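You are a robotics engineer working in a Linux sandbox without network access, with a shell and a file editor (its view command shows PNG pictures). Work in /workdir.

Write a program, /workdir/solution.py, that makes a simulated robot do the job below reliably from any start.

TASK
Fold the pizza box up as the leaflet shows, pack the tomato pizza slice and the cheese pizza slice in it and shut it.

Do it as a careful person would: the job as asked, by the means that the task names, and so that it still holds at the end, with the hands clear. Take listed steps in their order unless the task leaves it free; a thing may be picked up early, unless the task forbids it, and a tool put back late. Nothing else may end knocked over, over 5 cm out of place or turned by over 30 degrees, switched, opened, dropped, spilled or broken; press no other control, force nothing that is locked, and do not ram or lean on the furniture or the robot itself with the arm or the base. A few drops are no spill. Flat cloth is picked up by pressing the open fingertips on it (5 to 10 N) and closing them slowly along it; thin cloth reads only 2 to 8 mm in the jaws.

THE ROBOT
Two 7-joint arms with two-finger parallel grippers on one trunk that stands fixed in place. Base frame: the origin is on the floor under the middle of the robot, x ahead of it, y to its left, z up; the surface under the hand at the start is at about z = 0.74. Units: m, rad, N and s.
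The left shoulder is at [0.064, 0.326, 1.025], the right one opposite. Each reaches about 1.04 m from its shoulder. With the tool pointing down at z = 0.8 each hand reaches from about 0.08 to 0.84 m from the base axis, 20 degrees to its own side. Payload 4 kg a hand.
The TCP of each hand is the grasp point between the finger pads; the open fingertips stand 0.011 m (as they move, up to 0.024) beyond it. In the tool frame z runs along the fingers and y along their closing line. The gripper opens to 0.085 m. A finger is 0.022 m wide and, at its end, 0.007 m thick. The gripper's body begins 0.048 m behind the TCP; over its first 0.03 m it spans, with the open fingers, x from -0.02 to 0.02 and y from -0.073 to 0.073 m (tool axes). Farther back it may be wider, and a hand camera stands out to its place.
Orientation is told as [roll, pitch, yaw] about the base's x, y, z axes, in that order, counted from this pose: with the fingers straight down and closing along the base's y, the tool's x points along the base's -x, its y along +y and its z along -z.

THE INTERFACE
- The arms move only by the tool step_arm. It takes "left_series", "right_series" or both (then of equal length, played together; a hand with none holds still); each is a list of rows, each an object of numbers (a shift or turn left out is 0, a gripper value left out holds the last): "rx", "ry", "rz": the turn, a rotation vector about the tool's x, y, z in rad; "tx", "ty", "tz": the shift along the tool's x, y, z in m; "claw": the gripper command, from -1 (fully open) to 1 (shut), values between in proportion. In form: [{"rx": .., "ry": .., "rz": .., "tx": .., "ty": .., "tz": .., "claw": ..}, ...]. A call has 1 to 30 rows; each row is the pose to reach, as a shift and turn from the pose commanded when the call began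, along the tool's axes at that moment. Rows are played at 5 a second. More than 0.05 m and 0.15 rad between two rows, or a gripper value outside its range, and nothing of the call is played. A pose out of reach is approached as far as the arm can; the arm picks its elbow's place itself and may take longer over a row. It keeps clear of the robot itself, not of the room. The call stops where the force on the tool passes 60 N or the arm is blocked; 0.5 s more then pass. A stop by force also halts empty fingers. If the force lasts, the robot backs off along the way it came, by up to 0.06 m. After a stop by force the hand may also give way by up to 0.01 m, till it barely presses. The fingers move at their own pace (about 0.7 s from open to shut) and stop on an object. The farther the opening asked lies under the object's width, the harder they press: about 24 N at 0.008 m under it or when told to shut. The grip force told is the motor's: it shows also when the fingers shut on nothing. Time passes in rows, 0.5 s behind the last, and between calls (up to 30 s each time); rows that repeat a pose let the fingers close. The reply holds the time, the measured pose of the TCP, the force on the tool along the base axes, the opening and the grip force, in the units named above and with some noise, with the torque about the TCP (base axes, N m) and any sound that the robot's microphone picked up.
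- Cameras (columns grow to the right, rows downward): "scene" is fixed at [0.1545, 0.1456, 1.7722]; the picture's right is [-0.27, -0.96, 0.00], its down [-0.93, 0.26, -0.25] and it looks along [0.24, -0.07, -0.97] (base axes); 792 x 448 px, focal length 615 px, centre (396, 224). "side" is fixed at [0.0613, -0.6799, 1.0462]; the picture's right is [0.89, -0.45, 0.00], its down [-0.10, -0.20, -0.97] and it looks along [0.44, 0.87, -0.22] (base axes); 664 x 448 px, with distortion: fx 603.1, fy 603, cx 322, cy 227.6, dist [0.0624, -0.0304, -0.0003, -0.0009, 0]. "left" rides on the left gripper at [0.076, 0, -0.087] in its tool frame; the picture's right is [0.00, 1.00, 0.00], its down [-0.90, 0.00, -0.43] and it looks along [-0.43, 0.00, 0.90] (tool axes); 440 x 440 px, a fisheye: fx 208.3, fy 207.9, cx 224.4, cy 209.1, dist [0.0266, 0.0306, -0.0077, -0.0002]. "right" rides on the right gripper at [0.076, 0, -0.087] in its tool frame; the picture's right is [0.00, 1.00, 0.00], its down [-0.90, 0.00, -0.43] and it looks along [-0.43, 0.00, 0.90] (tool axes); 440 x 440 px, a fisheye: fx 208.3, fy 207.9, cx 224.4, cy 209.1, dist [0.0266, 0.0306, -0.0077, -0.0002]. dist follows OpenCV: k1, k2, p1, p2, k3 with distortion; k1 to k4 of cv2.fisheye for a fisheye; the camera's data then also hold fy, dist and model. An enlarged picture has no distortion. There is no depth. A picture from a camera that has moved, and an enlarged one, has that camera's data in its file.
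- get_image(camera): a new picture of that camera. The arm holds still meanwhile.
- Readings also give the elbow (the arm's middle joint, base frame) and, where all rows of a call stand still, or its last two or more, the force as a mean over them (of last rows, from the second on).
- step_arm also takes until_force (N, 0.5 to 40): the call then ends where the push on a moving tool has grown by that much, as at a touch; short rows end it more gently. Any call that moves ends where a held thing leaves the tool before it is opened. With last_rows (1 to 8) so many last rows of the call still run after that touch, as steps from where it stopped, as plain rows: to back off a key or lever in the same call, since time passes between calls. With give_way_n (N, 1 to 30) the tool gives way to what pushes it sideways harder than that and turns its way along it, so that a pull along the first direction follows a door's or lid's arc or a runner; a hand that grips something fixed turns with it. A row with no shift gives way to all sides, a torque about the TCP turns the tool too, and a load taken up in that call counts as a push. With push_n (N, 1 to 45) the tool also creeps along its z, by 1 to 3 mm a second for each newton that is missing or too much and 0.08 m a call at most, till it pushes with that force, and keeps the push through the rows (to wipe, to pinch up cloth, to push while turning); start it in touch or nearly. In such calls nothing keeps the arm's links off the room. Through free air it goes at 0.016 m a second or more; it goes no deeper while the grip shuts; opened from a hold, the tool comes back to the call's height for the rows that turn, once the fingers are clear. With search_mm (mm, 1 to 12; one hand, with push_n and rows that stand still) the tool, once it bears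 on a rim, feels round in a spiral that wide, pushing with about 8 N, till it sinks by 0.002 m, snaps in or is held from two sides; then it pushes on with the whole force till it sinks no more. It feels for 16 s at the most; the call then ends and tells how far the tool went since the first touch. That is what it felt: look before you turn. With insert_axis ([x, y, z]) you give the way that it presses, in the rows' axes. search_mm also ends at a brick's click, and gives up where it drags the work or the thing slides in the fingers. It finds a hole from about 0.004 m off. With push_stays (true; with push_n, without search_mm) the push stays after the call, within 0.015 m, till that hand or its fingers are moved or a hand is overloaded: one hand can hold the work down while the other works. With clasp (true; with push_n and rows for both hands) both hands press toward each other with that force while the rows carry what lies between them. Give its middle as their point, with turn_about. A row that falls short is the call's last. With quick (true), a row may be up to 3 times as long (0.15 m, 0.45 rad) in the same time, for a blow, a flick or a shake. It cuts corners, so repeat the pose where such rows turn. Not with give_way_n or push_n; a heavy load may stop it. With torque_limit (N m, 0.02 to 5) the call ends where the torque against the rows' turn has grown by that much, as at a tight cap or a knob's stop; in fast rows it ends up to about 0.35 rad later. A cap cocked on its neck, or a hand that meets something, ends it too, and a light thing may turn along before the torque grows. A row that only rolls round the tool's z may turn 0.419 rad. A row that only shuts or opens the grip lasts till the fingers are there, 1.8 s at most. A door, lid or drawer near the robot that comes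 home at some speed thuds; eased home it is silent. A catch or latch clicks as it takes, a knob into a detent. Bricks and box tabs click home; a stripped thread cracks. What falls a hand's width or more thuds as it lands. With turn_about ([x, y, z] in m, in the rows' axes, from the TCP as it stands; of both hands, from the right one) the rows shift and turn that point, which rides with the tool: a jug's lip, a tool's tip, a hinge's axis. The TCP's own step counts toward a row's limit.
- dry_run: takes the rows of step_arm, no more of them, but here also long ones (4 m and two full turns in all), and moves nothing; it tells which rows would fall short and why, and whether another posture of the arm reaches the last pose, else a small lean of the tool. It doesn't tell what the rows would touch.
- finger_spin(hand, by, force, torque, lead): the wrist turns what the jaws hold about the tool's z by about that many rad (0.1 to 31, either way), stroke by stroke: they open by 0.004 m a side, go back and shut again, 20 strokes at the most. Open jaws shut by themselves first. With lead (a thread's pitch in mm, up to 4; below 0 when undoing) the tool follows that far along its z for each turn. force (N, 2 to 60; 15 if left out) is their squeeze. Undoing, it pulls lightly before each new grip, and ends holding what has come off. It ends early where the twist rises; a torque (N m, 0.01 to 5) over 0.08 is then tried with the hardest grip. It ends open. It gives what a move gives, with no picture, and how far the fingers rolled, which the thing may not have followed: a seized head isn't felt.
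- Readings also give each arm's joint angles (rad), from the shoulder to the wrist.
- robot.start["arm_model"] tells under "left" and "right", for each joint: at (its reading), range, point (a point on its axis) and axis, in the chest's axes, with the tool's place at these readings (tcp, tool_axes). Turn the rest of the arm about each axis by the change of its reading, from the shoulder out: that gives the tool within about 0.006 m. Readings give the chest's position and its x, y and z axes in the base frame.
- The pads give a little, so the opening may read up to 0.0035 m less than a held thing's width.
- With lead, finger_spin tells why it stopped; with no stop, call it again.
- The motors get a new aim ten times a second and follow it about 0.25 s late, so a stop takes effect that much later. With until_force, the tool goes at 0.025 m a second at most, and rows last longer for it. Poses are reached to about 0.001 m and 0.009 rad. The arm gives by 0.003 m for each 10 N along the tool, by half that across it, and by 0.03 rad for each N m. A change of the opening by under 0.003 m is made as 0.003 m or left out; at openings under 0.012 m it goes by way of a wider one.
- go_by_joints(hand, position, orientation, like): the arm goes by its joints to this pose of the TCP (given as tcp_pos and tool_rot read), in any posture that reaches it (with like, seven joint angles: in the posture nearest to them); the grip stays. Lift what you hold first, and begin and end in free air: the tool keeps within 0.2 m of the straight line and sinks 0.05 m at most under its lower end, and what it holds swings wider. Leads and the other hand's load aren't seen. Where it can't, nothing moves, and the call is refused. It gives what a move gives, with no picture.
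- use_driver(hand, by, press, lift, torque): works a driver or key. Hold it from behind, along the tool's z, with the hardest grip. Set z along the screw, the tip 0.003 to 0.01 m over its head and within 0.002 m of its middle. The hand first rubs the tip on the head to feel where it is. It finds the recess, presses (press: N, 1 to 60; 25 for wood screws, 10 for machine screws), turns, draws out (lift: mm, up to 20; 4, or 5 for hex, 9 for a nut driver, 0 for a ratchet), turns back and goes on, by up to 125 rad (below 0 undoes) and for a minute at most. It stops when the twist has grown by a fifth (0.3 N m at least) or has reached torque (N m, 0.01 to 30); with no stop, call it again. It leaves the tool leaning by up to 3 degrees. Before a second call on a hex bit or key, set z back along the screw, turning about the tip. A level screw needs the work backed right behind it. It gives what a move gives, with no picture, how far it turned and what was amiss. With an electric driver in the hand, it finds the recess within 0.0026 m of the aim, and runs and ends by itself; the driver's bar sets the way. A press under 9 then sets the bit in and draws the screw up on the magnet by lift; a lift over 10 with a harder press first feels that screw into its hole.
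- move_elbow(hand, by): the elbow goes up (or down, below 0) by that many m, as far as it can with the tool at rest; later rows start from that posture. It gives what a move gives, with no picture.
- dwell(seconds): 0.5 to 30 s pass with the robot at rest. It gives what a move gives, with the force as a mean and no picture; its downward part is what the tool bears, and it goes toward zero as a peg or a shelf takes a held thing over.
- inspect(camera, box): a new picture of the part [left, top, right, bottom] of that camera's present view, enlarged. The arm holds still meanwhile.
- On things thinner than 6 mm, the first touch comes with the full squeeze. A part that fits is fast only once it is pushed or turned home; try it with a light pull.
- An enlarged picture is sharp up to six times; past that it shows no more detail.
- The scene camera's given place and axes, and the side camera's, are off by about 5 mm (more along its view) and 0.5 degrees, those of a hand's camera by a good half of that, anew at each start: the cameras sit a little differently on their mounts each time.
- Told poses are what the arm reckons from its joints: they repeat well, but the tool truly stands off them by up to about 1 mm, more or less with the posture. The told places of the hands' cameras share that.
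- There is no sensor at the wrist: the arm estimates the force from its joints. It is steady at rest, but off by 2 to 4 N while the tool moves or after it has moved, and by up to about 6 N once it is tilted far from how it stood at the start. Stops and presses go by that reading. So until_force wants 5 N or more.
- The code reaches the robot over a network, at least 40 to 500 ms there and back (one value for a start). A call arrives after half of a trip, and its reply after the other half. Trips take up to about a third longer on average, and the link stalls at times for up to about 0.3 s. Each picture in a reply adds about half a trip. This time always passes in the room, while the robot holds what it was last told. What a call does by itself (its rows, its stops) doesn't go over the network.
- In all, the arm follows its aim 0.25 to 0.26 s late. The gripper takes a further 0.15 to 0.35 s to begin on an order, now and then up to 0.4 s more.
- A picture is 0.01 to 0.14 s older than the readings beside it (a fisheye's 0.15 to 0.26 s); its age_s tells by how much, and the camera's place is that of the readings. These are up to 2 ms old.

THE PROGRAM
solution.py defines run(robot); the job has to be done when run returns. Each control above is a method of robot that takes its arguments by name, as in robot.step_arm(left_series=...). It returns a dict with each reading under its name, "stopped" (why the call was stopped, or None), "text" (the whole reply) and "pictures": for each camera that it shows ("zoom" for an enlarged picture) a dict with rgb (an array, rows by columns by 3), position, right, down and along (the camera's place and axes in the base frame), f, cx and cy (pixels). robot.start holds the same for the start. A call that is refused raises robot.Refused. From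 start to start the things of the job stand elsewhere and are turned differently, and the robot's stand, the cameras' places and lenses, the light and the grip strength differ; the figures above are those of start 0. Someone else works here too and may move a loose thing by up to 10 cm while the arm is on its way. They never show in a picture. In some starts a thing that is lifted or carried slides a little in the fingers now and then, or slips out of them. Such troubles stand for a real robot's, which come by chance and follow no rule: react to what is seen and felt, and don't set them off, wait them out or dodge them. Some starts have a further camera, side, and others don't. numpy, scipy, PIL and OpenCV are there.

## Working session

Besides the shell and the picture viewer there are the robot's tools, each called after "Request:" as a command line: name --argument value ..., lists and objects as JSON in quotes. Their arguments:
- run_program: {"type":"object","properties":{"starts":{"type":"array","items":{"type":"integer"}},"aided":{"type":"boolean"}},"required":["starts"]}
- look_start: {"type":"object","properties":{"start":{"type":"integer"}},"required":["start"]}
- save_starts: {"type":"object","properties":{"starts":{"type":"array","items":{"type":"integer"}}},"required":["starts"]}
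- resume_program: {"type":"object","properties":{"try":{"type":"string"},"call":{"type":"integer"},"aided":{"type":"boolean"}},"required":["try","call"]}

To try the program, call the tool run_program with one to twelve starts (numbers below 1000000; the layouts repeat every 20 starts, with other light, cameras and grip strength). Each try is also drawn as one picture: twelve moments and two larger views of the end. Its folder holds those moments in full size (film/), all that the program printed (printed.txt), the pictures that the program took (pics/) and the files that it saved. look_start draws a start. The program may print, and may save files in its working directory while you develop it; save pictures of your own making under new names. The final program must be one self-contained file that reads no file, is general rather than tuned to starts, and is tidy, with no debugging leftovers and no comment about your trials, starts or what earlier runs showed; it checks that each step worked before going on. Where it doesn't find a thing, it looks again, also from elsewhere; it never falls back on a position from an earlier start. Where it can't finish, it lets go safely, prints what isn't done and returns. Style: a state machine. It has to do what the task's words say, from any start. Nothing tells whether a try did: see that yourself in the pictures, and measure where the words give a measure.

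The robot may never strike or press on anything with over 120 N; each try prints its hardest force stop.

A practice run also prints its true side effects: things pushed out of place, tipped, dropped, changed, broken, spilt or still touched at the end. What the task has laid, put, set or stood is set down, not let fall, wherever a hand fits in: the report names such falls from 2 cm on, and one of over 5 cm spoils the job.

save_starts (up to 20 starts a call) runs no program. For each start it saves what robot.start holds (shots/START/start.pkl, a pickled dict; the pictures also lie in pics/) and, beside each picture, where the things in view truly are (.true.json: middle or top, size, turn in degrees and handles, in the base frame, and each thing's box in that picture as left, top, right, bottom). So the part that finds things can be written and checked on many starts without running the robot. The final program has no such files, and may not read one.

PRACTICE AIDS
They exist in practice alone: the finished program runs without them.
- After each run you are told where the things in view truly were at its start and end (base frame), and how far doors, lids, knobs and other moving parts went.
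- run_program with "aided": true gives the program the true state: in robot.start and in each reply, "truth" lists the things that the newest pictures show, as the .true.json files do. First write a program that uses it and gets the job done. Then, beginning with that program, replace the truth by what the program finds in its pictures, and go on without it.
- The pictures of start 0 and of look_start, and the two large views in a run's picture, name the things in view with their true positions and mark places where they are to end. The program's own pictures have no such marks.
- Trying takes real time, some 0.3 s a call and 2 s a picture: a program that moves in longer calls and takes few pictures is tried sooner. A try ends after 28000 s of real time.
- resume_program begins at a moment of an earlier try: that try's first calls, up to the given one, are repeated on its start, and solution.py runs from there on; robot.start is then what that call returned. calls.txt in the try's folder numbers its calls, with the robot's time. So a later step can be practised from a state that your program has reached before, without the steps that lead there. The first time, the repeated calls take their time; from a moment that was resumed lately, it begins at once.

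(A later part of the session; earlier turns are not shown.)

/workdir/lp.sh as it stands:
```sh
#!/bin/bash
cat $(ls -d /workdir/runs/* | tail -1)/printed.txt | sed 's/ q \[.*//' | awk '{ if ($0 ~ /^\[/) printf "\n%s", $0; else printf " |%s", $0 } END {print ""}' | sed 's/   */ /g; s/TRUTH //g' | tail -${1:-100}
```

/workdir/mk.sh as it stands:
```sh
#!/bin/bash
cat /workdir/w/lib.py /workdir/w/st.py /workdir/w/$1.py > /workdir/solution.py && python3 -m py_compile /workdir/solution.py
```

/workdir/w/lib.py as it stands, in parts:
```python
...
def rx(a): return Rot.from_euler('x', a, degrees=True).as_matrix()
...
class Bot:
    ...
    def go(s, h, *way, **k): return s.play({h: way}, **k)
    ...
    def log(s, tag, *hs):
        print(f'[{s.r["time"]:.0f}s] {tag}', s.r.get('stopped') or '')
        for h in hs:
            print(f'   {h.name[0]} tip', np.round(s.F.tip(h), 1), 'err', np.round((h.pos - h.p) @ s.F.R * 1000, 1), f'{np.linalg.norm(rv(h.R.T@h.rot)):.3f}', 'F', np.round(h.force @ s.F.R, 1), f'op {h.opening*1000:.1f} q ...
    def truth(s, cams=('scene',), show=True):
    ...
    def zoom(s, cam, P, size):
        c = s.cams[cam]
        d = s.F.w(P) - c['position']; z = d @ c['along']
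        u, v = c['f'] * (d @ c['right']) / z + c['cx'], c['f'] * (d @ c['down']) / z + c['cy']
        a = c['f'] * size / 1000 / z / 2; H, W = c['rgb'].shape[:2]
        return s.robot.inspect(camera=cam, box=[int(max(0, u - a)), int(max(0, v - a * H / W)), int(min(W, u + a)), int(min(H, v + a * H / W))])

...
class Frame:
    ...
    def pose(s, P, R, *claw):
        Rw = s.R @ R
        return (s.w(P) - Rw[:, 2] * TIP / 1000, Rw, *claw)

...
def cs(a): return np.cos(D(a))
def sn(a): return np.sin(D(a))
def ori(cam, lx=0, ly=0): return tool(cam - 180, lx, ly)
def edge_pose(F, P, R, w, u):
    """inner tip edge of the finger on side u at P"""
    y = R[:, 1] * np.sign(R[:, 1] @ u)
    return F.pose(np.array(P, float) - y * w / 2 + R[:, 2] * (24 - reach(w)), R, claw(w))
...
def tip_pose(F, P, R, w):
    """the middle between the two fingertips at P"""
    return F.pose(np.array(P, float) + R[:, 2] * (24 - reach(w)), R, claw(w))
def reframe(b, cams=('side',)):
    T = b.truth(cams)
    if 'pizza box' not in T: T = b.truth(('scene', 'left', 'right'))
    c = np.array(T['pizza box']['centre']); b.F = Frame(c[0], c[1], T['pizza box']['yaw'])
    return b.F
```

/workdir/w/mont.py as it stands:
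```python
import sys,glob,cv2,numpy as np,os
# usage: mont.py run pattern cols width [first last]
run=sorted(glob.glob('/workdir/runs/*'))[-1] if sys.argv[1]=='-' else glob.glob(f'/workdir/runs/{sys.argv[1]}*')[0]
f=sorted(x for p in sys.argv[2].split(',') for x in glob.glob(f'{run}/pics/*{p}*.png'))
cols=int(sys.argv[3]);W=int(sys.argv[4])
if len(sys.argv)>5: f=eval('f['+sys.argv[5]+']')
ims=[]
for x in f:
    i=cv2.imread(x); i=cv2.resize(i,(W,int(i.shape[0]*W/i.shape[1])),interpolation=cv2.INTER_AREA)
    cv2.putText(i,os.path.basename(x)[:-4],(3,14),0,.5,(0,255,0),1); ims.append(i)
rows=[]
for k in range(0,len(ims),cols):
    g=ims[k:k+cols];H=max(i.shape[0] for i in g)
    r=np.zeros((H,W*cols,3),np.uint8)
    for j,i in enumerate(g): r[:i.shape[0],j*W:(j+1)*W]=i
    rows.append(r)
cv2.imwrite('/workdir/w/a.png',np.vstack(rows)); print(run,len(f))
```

View /workdir/w/a.png

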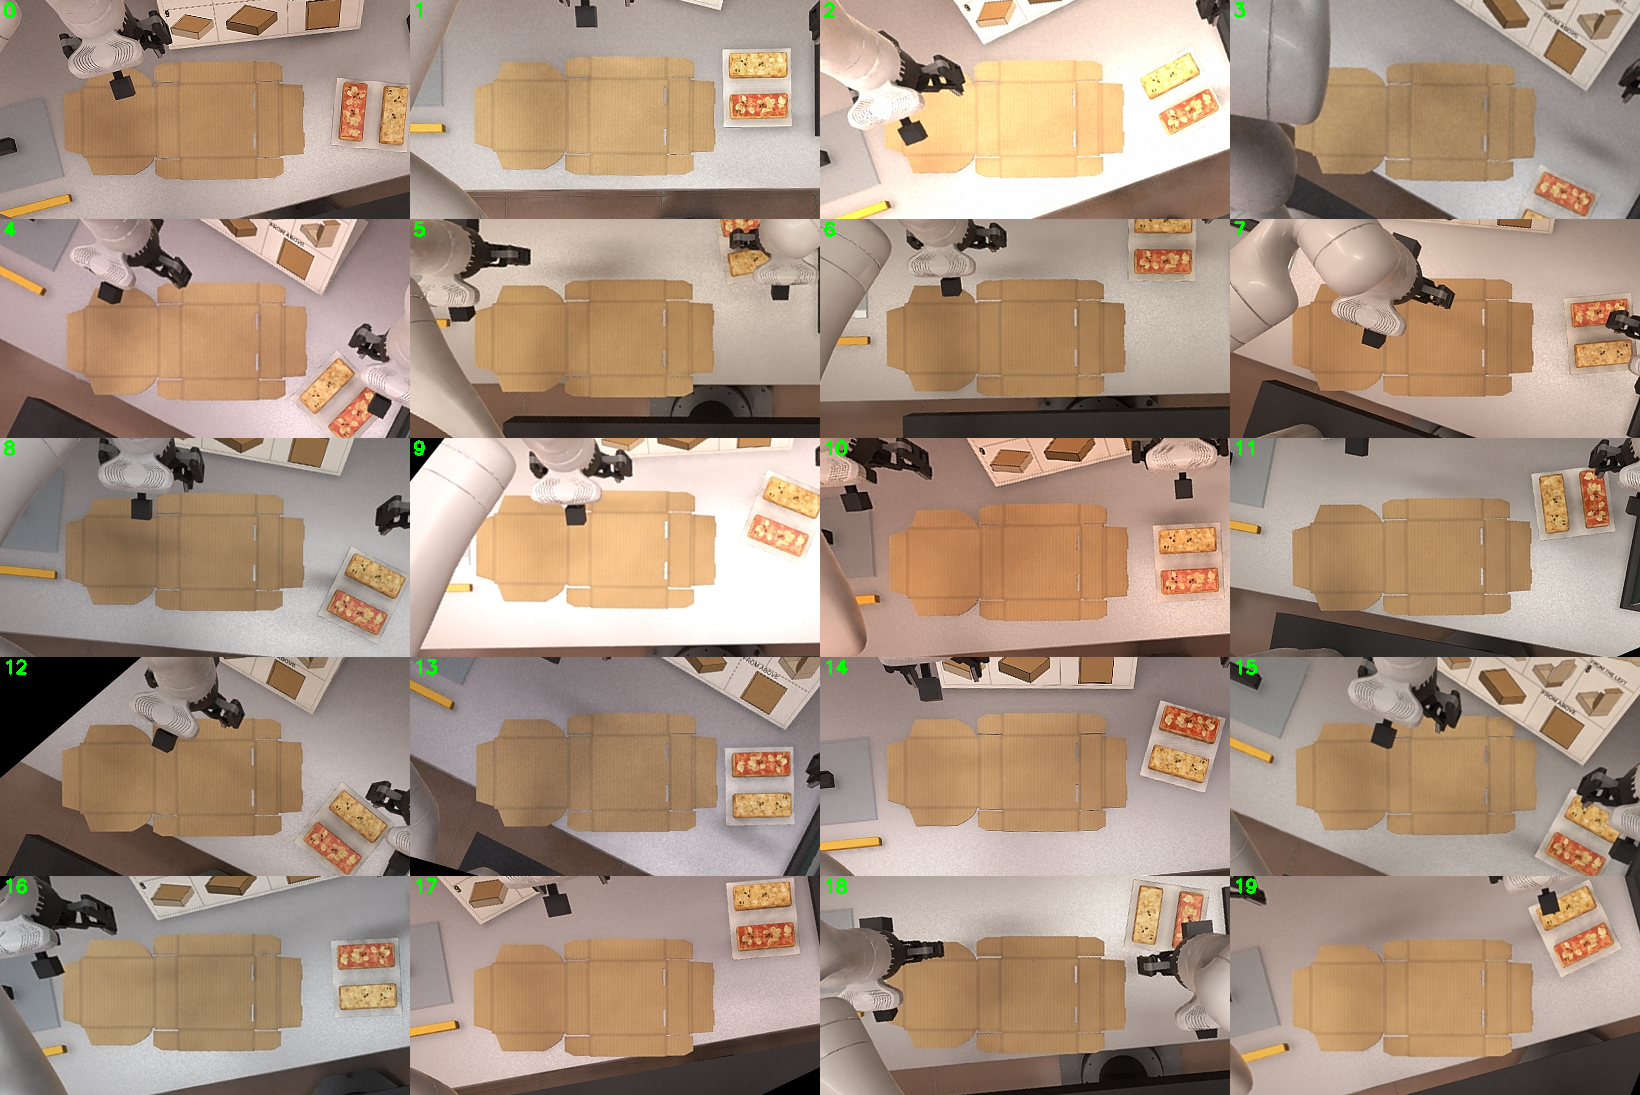

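```bash
cd /workdir
cat >> w/st.py <<'EOF'

def axes(back, close, cam):
    """tool whose wrist lies along back, closing along close, camera toward cam"""
    z = -np.array(back, float); z /= np.linalg.norm(z)
    x = np.cross(close, z); x /= np.linalg.norm(x)
    x *= np.sign(x @ cam)
    return np.column_stack([x, np.cross(z, x), z])

def tilt_box(b, h, top=70):
    F = b.F; R = ori(0); P = np.array([40, -83.2, 18.0]); C = np.array([0, 86.5, 0])
    b.go(h, tip_pose(F, P + Z * 70, R, 35)); b.go(h, tip_pose(F, P, R, 35), v=.02); b.go(h, tip_pose(F, P, R, 0), hold=3)
    at = lambda t: tip_pose(F, C + rx(-t) @ (P - C), rx(-t) @ R, 0)
    b.go(h, *[at(t) for t in np.linspace(5, top, 14)], hold=3); b.log('tilted', h); b.truth(('side',))
    b.go(h, *[at(t) for t in np.linspace(top, 0, 15)[1:]], hold=1); b.log('down', h); b.truth(('side',))
    b.go(h, tip_pose(F, P, R, 35), hold=3); b.go(h, tip_pose(F, P + Z * 80, R, 35))

def pinch_front(b, h):
    F = b.F; R = ori(180, -22); P = np.array([-35, -83.2, 20.0])
    b.go(h, tip_pose(F, P - R[:, 2] * 70, R, 35)); b.go(h, tip_pose(F, P, R, 35), v=.02); b.go(h, tip_pose(F, P, R, 0), hold=3)

def lid_axes(e): return np.array([0, cs(e), sn(e)]), np.array([0, -sn(e), cs(e)])
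def fold_wing(b, h, sx, e0, top=110, psi=12):
    F = b.F; x = X * sx
    def R_(e, t):
        a, n = lid_axes(e); u = x * cs(t) + n * sn(t)
        return axes(a * cs(psi) + u * sn(psi), n * cs(t) - x * sn(t), -u)
    def push(e, up=0):
        R = R_(max(e, 72), 0); E = np.array([sx * 107, 86.5 + 2, 1.5]) + 198 * lid_axes(e)[0]
        return edge_pose(F, E + R[:, 2] * (30 - up), R, 50, Y)
    def grip(t, w, up=0):
        a, n = lid_axes(100); u = x * cs(t) + n * sn(t); R = R_(100, t)
        return tip_pose(F, np.array([0, 88, 49.6]) + x * 77.2 + a * 116 + u * 22 - R[:, 2] * up, R, w)
    p, R, c = push(e0); out = F.R @ Y * 0.025
    b.go(h, (np.r_[(p + out)[:2], 1.04], R, c)); b.go(h, (p + out, R, c))
    b.go(h, *[push(e) for e in np.linspace(e0, 97, 14)], v=.02, hold=1); b.log('upright', h); b.truth(('side',))
    b.go(h, *[grip(0, w) if w == 0 else edge_pose(F, F.b(grip(0, 0)[0]) + R_(100, 0)[:, 2] * 24 + lid_axes(100)[1] * -1.5, R_(100, 0), w, Y) for w in (38, 26, 14, 0)], hold=3); b.log('gripped', h); b.truth(('side',))
    b.zoom('side', [0, 86, 150], 400)
    b.go(h, *[grip(t, 0) for t in np.linspace(7, top, 16)], hold=10); b.log('twisted', h); b.truth(('side',))
    b.zoom('side', [0, 86, 150], 400)
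    b.go(h, *[grip(t, 0) for t in np.linspace(top, 65, 7)[1:]]); b.go(h, grip(65, 24), hold=3); b.log('open', h); b.truth(('side',))
    b.go(h, grip(65, 24, 110)); b.truth(('side',))
EOF
cat > w/e14.py <<'EOF'
def run(robot):
    b = Bot(robot); L, R = b.L, b.Rr
    F = reframe(b)
    b.go(R, F.pose([-120, -250, 150], ori(180)))
    tilt_box(b, L)
    b.go(L, F.pose([120, 100, 280], ori(90))); F = reframe(b)
    pinch_front(b, R)
    fold_wing(b, L, 1, 38)
    b.go(L, F.pose([0, 150, 300], ori(90)))
    fold_wing(b, L, -1, 52)
    b.zoom('side', [0, 86, 100], 400)
EOF
./mk.sh e14
```

```text
(no output)
```

Request:
resume_program --try "033_start1" --call 175 --aided true

```text
start 1: the program ran to its end; ended at 386 s after 48 calls; force stops 0; side effects: carry front is still touched; carry inner is still touched; picture: runs/034_start1/film.png
truly, at the start (base frame, m): pizza box middle [0.409, 0.178, 0.741], turned 0.0 degrees; tomato pizza slice middle [0.425, -0.104, 0.757], turned 1.0 degrees; pizza box inside top [0.409, 0.18, 0.743], turned 0.0 degrees; cheese pizza slice middle [0.513, -0.103, 0.757], turned 1.0 degrees; clear pane middle [0.473, -0.25, 0.794], turned 0.0 degrees; pizza box right side middle [0.515, 0.177, 0.741], turned to 0.0 degrees (shut 90.0, open 0.0); pizza box right back ear middle [0.516, 0.288, 0.741], turned to 0.0 degrees (shut 90.0, open 0.0); pizza box back wall middle [0.41, 0.289, 0.741], turned to -0.0 degrees (shut 90.0, open 0.0); pizza box right front ear middle [0.514, 0.065, 0.741], turned to -0.0 degrees (shut 90.0, open 0.0); pizza board middle [0.469, -0.103, 0.744], turned -89.0 degrees; pizza box front wall middle [0.408, 0.068, 0.741], turned to -0.0 degrees (shut 90.0, open 0.0);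 yellow sign middle [0.473, -0.31, 0.765], turned 0.0 degrees; pane holder middle [0.473, -0.28, 0.752], turned 0.0 degrees; leaflet middle [0.783, 0.156, 0.873], turned -104.0 degrees; pizza box wall top middle [0.408, 0.04, 0.741], turned to 0.0 degrees (shut 90.0, open 0.0); pizza box right lid wing middle [0.507, 0.397, 0.741], turned to 0.0 degrees (shut 90.0, open 0.0)
truly, at the end (base frame, m): pizza box middle [0.415, 0.179, 0.742], turned -1.0 degrees; tomato pizza slice middle [0.425, -0.104, 0.757], turned 1.0 degrees; pizza box inside top [0.415, 0.181, 0.743], turned -1.0 degrees; cheese pizza slice middle [0.513, -0.103, 0.757], turned 1.0 degrees; pizza box left front ear middle [0.361, 0.096, 0.766], turned to 89.6 degrees (shut 90.0, open 0.0); pizza box wall top middle [0.413, 0.096, 0.79], turned to 90.6 degrees (shut 90.0, open 0.0); pizza box inner wall middle [0.414, 0.099, 0.766], turned to 90.0 degrees (shut 90.0, open 0.0); pizza box front wall middle [0.413, 0.092, 0.766], turned to 89.7 degrees (shut 90.0, open 0.0); pizza box left side middle [0.334, 0.18, 0.766], turned to 89.7 degrees (shut 90.0, open 0.0); pizza box right front ear middle [0.466, 0.094, 0.766], turned to 89.6 degrees (shut 90.0, open 0.0); pizza box right side middle [0.497, 0.177, 0.766], turned to 89.7 degrees (shut 90.0, open 0.0); pizza box left back ear middle [0.362, 0.265, 0.766], turned to 86.9 degrees (shut 90.0, open 0.0); pizza box right back ear middle [0.472, 0.263, 0.766], turned to 86.3 degrees (shut 90.0, open 0.0); pizza box back wall middle [0.417, 0.288, 0.75], turned to 20.6 degrees (shut 90.0, open 0.0); pizza board middle [0.469, -0.103, 0.744], turned -89.0 degrees; pizza box lid middle [0.419, 0.387, 0.785], turned to -1.2 degrees (shut 90.0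, open 0.0)
truly, parts that move: pizza box right side turns from 90 (shut) to 0 (open) degrees: 0 at the start, 0 to 89.7 on the way, 89.7 at the end; pizza box right back ear turns from 90 (shut) to 0 (open) degrees: 0 at the start, 0 to 88 on the way, 86.3 at the end; pizza box back wall turns from 90 (shut) to 0 (open) degrees: -0 at the start, -1.6 to 67 on the way, 20.6 at the end; pizza box right front ear turns from 90 (shut) to 0 (open) degrees: -0 at the start, -0 to 89.6 on the way, 89.6 at the end; pizza box front wall turns from 90 (shut) to 0 (open) degrees: -0 at the start, -0 to 90.5 on the way, 89.7 at the end; pizza box wall top turns from 90 (shut) to 0 (open) degrees: 0 at the start, 0 to 94 on the way, 90.6 at the end; pizza box right lid wing turns from 90 (shut) to 0 (open) degrees: 0 at the start, 0 to 0.3 on the way, 0.3 at the end; pizza box inner wall turns from 90 (shut) to 0 (open) degrees: 108.7 at the start, 86.1 to 108.7 on the way, 90 at the end
67 fw=90 iw=88 lbe=88 ls=90 l=1 rbe=88 rs=90 wt=93
[328s] down 
   l tip [ 39.9 -82.6  18.3] err [-0.2  0.5  0.5] 0.004 F [-3.1  0.6  3. ] op 9.6 q [-0.1  1.1 -1.1  1.8 -2.  -1.1  1.7]
   TRUTH ([0.415, 0.18, 0.742], -1.0, 0) bw=21 fw=90 iw=88 lbe=87 ls=90 l=-1 rbe=86 rs=90 wt=92
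   TRUTH ([0.415, 0.179, 0.741], -1.0, 0) bw=21 fw=89 iw=88 ls=90 l=-1 rbe=86 rs=90 wt=91
[349s] upright 
   l tip [ 99.5  43.  163.2] err [-0.6 -0.5  0.4] 0.003 F [-2.4 -0.  -1.2] op 50.4 q [-0.1  0.8 -0.8  1.3 -2.6 -1.5 -0.7]
   TRUTH ([0.415, 0.179, 0.742], -1.0, 0) bw=21 fw=90 iw=90 lbe=87 ls=90 l=-1 rbe=86 rs=90 wt=91
[351s] gripped 
   l tip [ 98.4  67.5 163.6] err [-0.6 -0.4 -0.1] 0.005 F [-0.7 -0.  -0.9] op 0.0 q [-0.1  0.8 -0.8  1.3 -2.6 -1.5 -0.7]
   TRUTH ([0.415, 0.179, 0.742], -1.0, 0) bw=21 fw=90 iw=90 lbe=87 ls=90 l=-1 rbe=86 rs=90 wt=91
[357s] twisted 
   l tip [ 69.1  47.4 160.1] err [-0.6 -0.2  0. ] 0.002 F [-0.3  1.  -0.4] op 0.0 q [-0.1  0.8 -1.2  1.7 -2.1 -1.5  0.7]
   TRUTH ([0.415, 0.179, 0.742], -1.0, 0) bw=21 fw=90 iw=90 lbe=87 ls=90 l=-1 rbe=86 rfe=90 rs=90 wt=91
[362s] open 
   l tip [ 85.6  48.4 160.5] err [-0.8  0.2  0. ] 0.006 F [-0.1 -0.3 -0.2] op 24.0 q [-0.1  0.8 -1.   1.4 -2.3 -1.6  0.1]
   TRUTH ([0.415, 0.179, 0.742], -1.0, 0) bw=21 fw=90 iw=90 lbe=87 ls=90 l=-1 rbe=86 rfe=90 rs=90 wt=91
   TRUTH ([0.415, 0.179, 0.742], -1.0, 0) bw=21 fw=90 iw=90 lbe=87 ls=90 l=-1 rbe=86 rfe=90 rs=90 wt=91
[374s] upright 
   l tip [-100.1   43.7  162.7] err [ 0.1  0.  -0.1] 0.006 F [-2.6  0.7  1.1] op 50.0 q [-0.5  0.7 -1.8  2.3 -2.2 -1.3  1.4]
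   TRUTH ([0.415, 0.179, 0.742], -1.0, 0) bw=21 fw=90 iw=90 lbe=87 ls=90 l=-1 rbe=86 rfe=90 rs=90 wt=91
[376s] gripped 
   l tip [-99.9  67.7 163.6] err [-0.8 -0.2 -0.1] 0.005 F [-1.2 -0.5 -0.9] op 0.0 q [-0.5  0.7 -1.8  2.3 -2.2 -1.3  1.4]
   TRUTH ([0.415, 0.179, 0.742], -1.0, 0) bw=21 fw=90 iw=90 lbe=87 ls=90 l=-1 rbe=86 rfe=90 rs=90 wt=91
[378s] twisted 
   l tip [-95.7  55.4 162.3] err [-32.    9.6   2.5] 1.334 F [-1.6  1.2  0.3] op 0.0 q [-0.3  0.6 -1.5  2.2 -2.3 -1.3  0.9]
   TRUTH ([0.415, 0.179, 0.742], -1.0, 0) bw=21 fw=90 iw=90 lbe=87 ls=90 l=-1 rbe=86 rfe=90 rs=90 wt=91
[384s] open 
   l tip [-98.7  72.  164.8] err [-15.1  29.2   5.3] 1.330 F [-1.9  1.3 -0.1] op 24.0 q [-0.6  0.8 -1.9  2.3 -2.2 -1.4  1.6]
   TRUTH ([0.415, 0.179, 0.742], -1.0, 0) bw=21 fw=90 iw=90 lbe=87 ls=90 l=-1 rbe=86 rfe=90 rs=90 wt=91
   TRUTH ([0.415, 0.179, 0.742], -1.0, 0) bw=21 fw=90 iw=90 lbe=87 ls=90 l=-1 rbe=86 rfe=90 rs=90 wt=91
```

```bash
cd /workdir && ./lp.sh | sed 's/[lr][bf]e=[0-9]* //g' | cut -c1-300 | head -8;  python3 w/mont.py - zoom 3 550 -5:
```

```text
 | ([0.415, 0.179, 0.742], -1.0, 0) fw=89 iw=86 ls=90 rs=90 wt=93
[324s] tilted | l tip [ 39.7 45.6 166.5] err [-0.5 0.4 1.2] 0.013 F [-5.4 -2.9 1.2] op 9.6 | ([0.416, 0.24, 0.823], -1.0, 68) bw=67 fw=90 iw=88 ls=90 l=1 rs=90 wt=93
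[328s] down | l tip [ 39.9 -82.6 18.3] err [-0.2 0.5 0.5] 0.004 F [-3.1 0.6 3. ] op 9.6 | ([0.415, 0.18, 0.742], -1.0, 0) bw=21 fw=90 iw=88 ls=90 l=-1 rs=90 wt=92 | ([0.415, 0.179, 0.741], -1.0, 0) bw=21 fw=89 iw=88 ls=90 l=-1 rs=90 wt=91
[349s] upright | l tip [ 99.5 43. 163.2] err [-0.6 -0.5 0.4] 0.003 F [-2.4 -0. -1.2] op 50.4 | ([0.415, 0.179, 0.742], -1.0, 0) bw=21 fw=90 iw=90 ls=90 l=-1 rs=90 wt=91
[351s] gripped | l tip [ 98.4 67.5 163.6] err [-0.6 -0.4 -0.1] 0.005 F [-0.7 -0. -0.9] op 0.0 | ([0.415, 0.179, 0.742], -1.0, 0) bw=21 fw=90 iw=90 ls=90 l=-1 rs=90 wt=91
[357s] twisted | l tip [ 69.1 47.4 160.1] err [-0.6 -0.2 0. ] 0.002 F [-0.3 1. -0.4] op 0.0 | ([0.415, 0.179, 0.742], -1.0, 0) bw=21 fw=90 iw=90 ls=90 l=-1 rs=90 wt=91
[362s] open | l tip [ 85.6 48.4 160.5] err [-0.8 0.2 0. ] 0.006 F [-0.1 -0.3 -0.2] op 24.0 | ([0.415, 0.179, 0.742], -1.0, 0) bw=21 fw=90 iw=90 ls=90 l=-1 rs=90 wt=91 | ([0.415, 0.179, 0.742], -1.0, 0) bw=21 fw=90 iw=90 ls=90 l=-1 rs=90 wt=91
[374s] upright | l tip [-100.1 43.7 162.7] err [ 0.1 0. -0.1] 0.006 F [-2.6 0.7 1.1] op 50.0 | ([0.415, 0.179, 0.742], -1.0, 0) bw=21 fw=90 iw=90 ls=90 l=-1 rs=90 wt=91
/workdir/runs/034_start1 5
```

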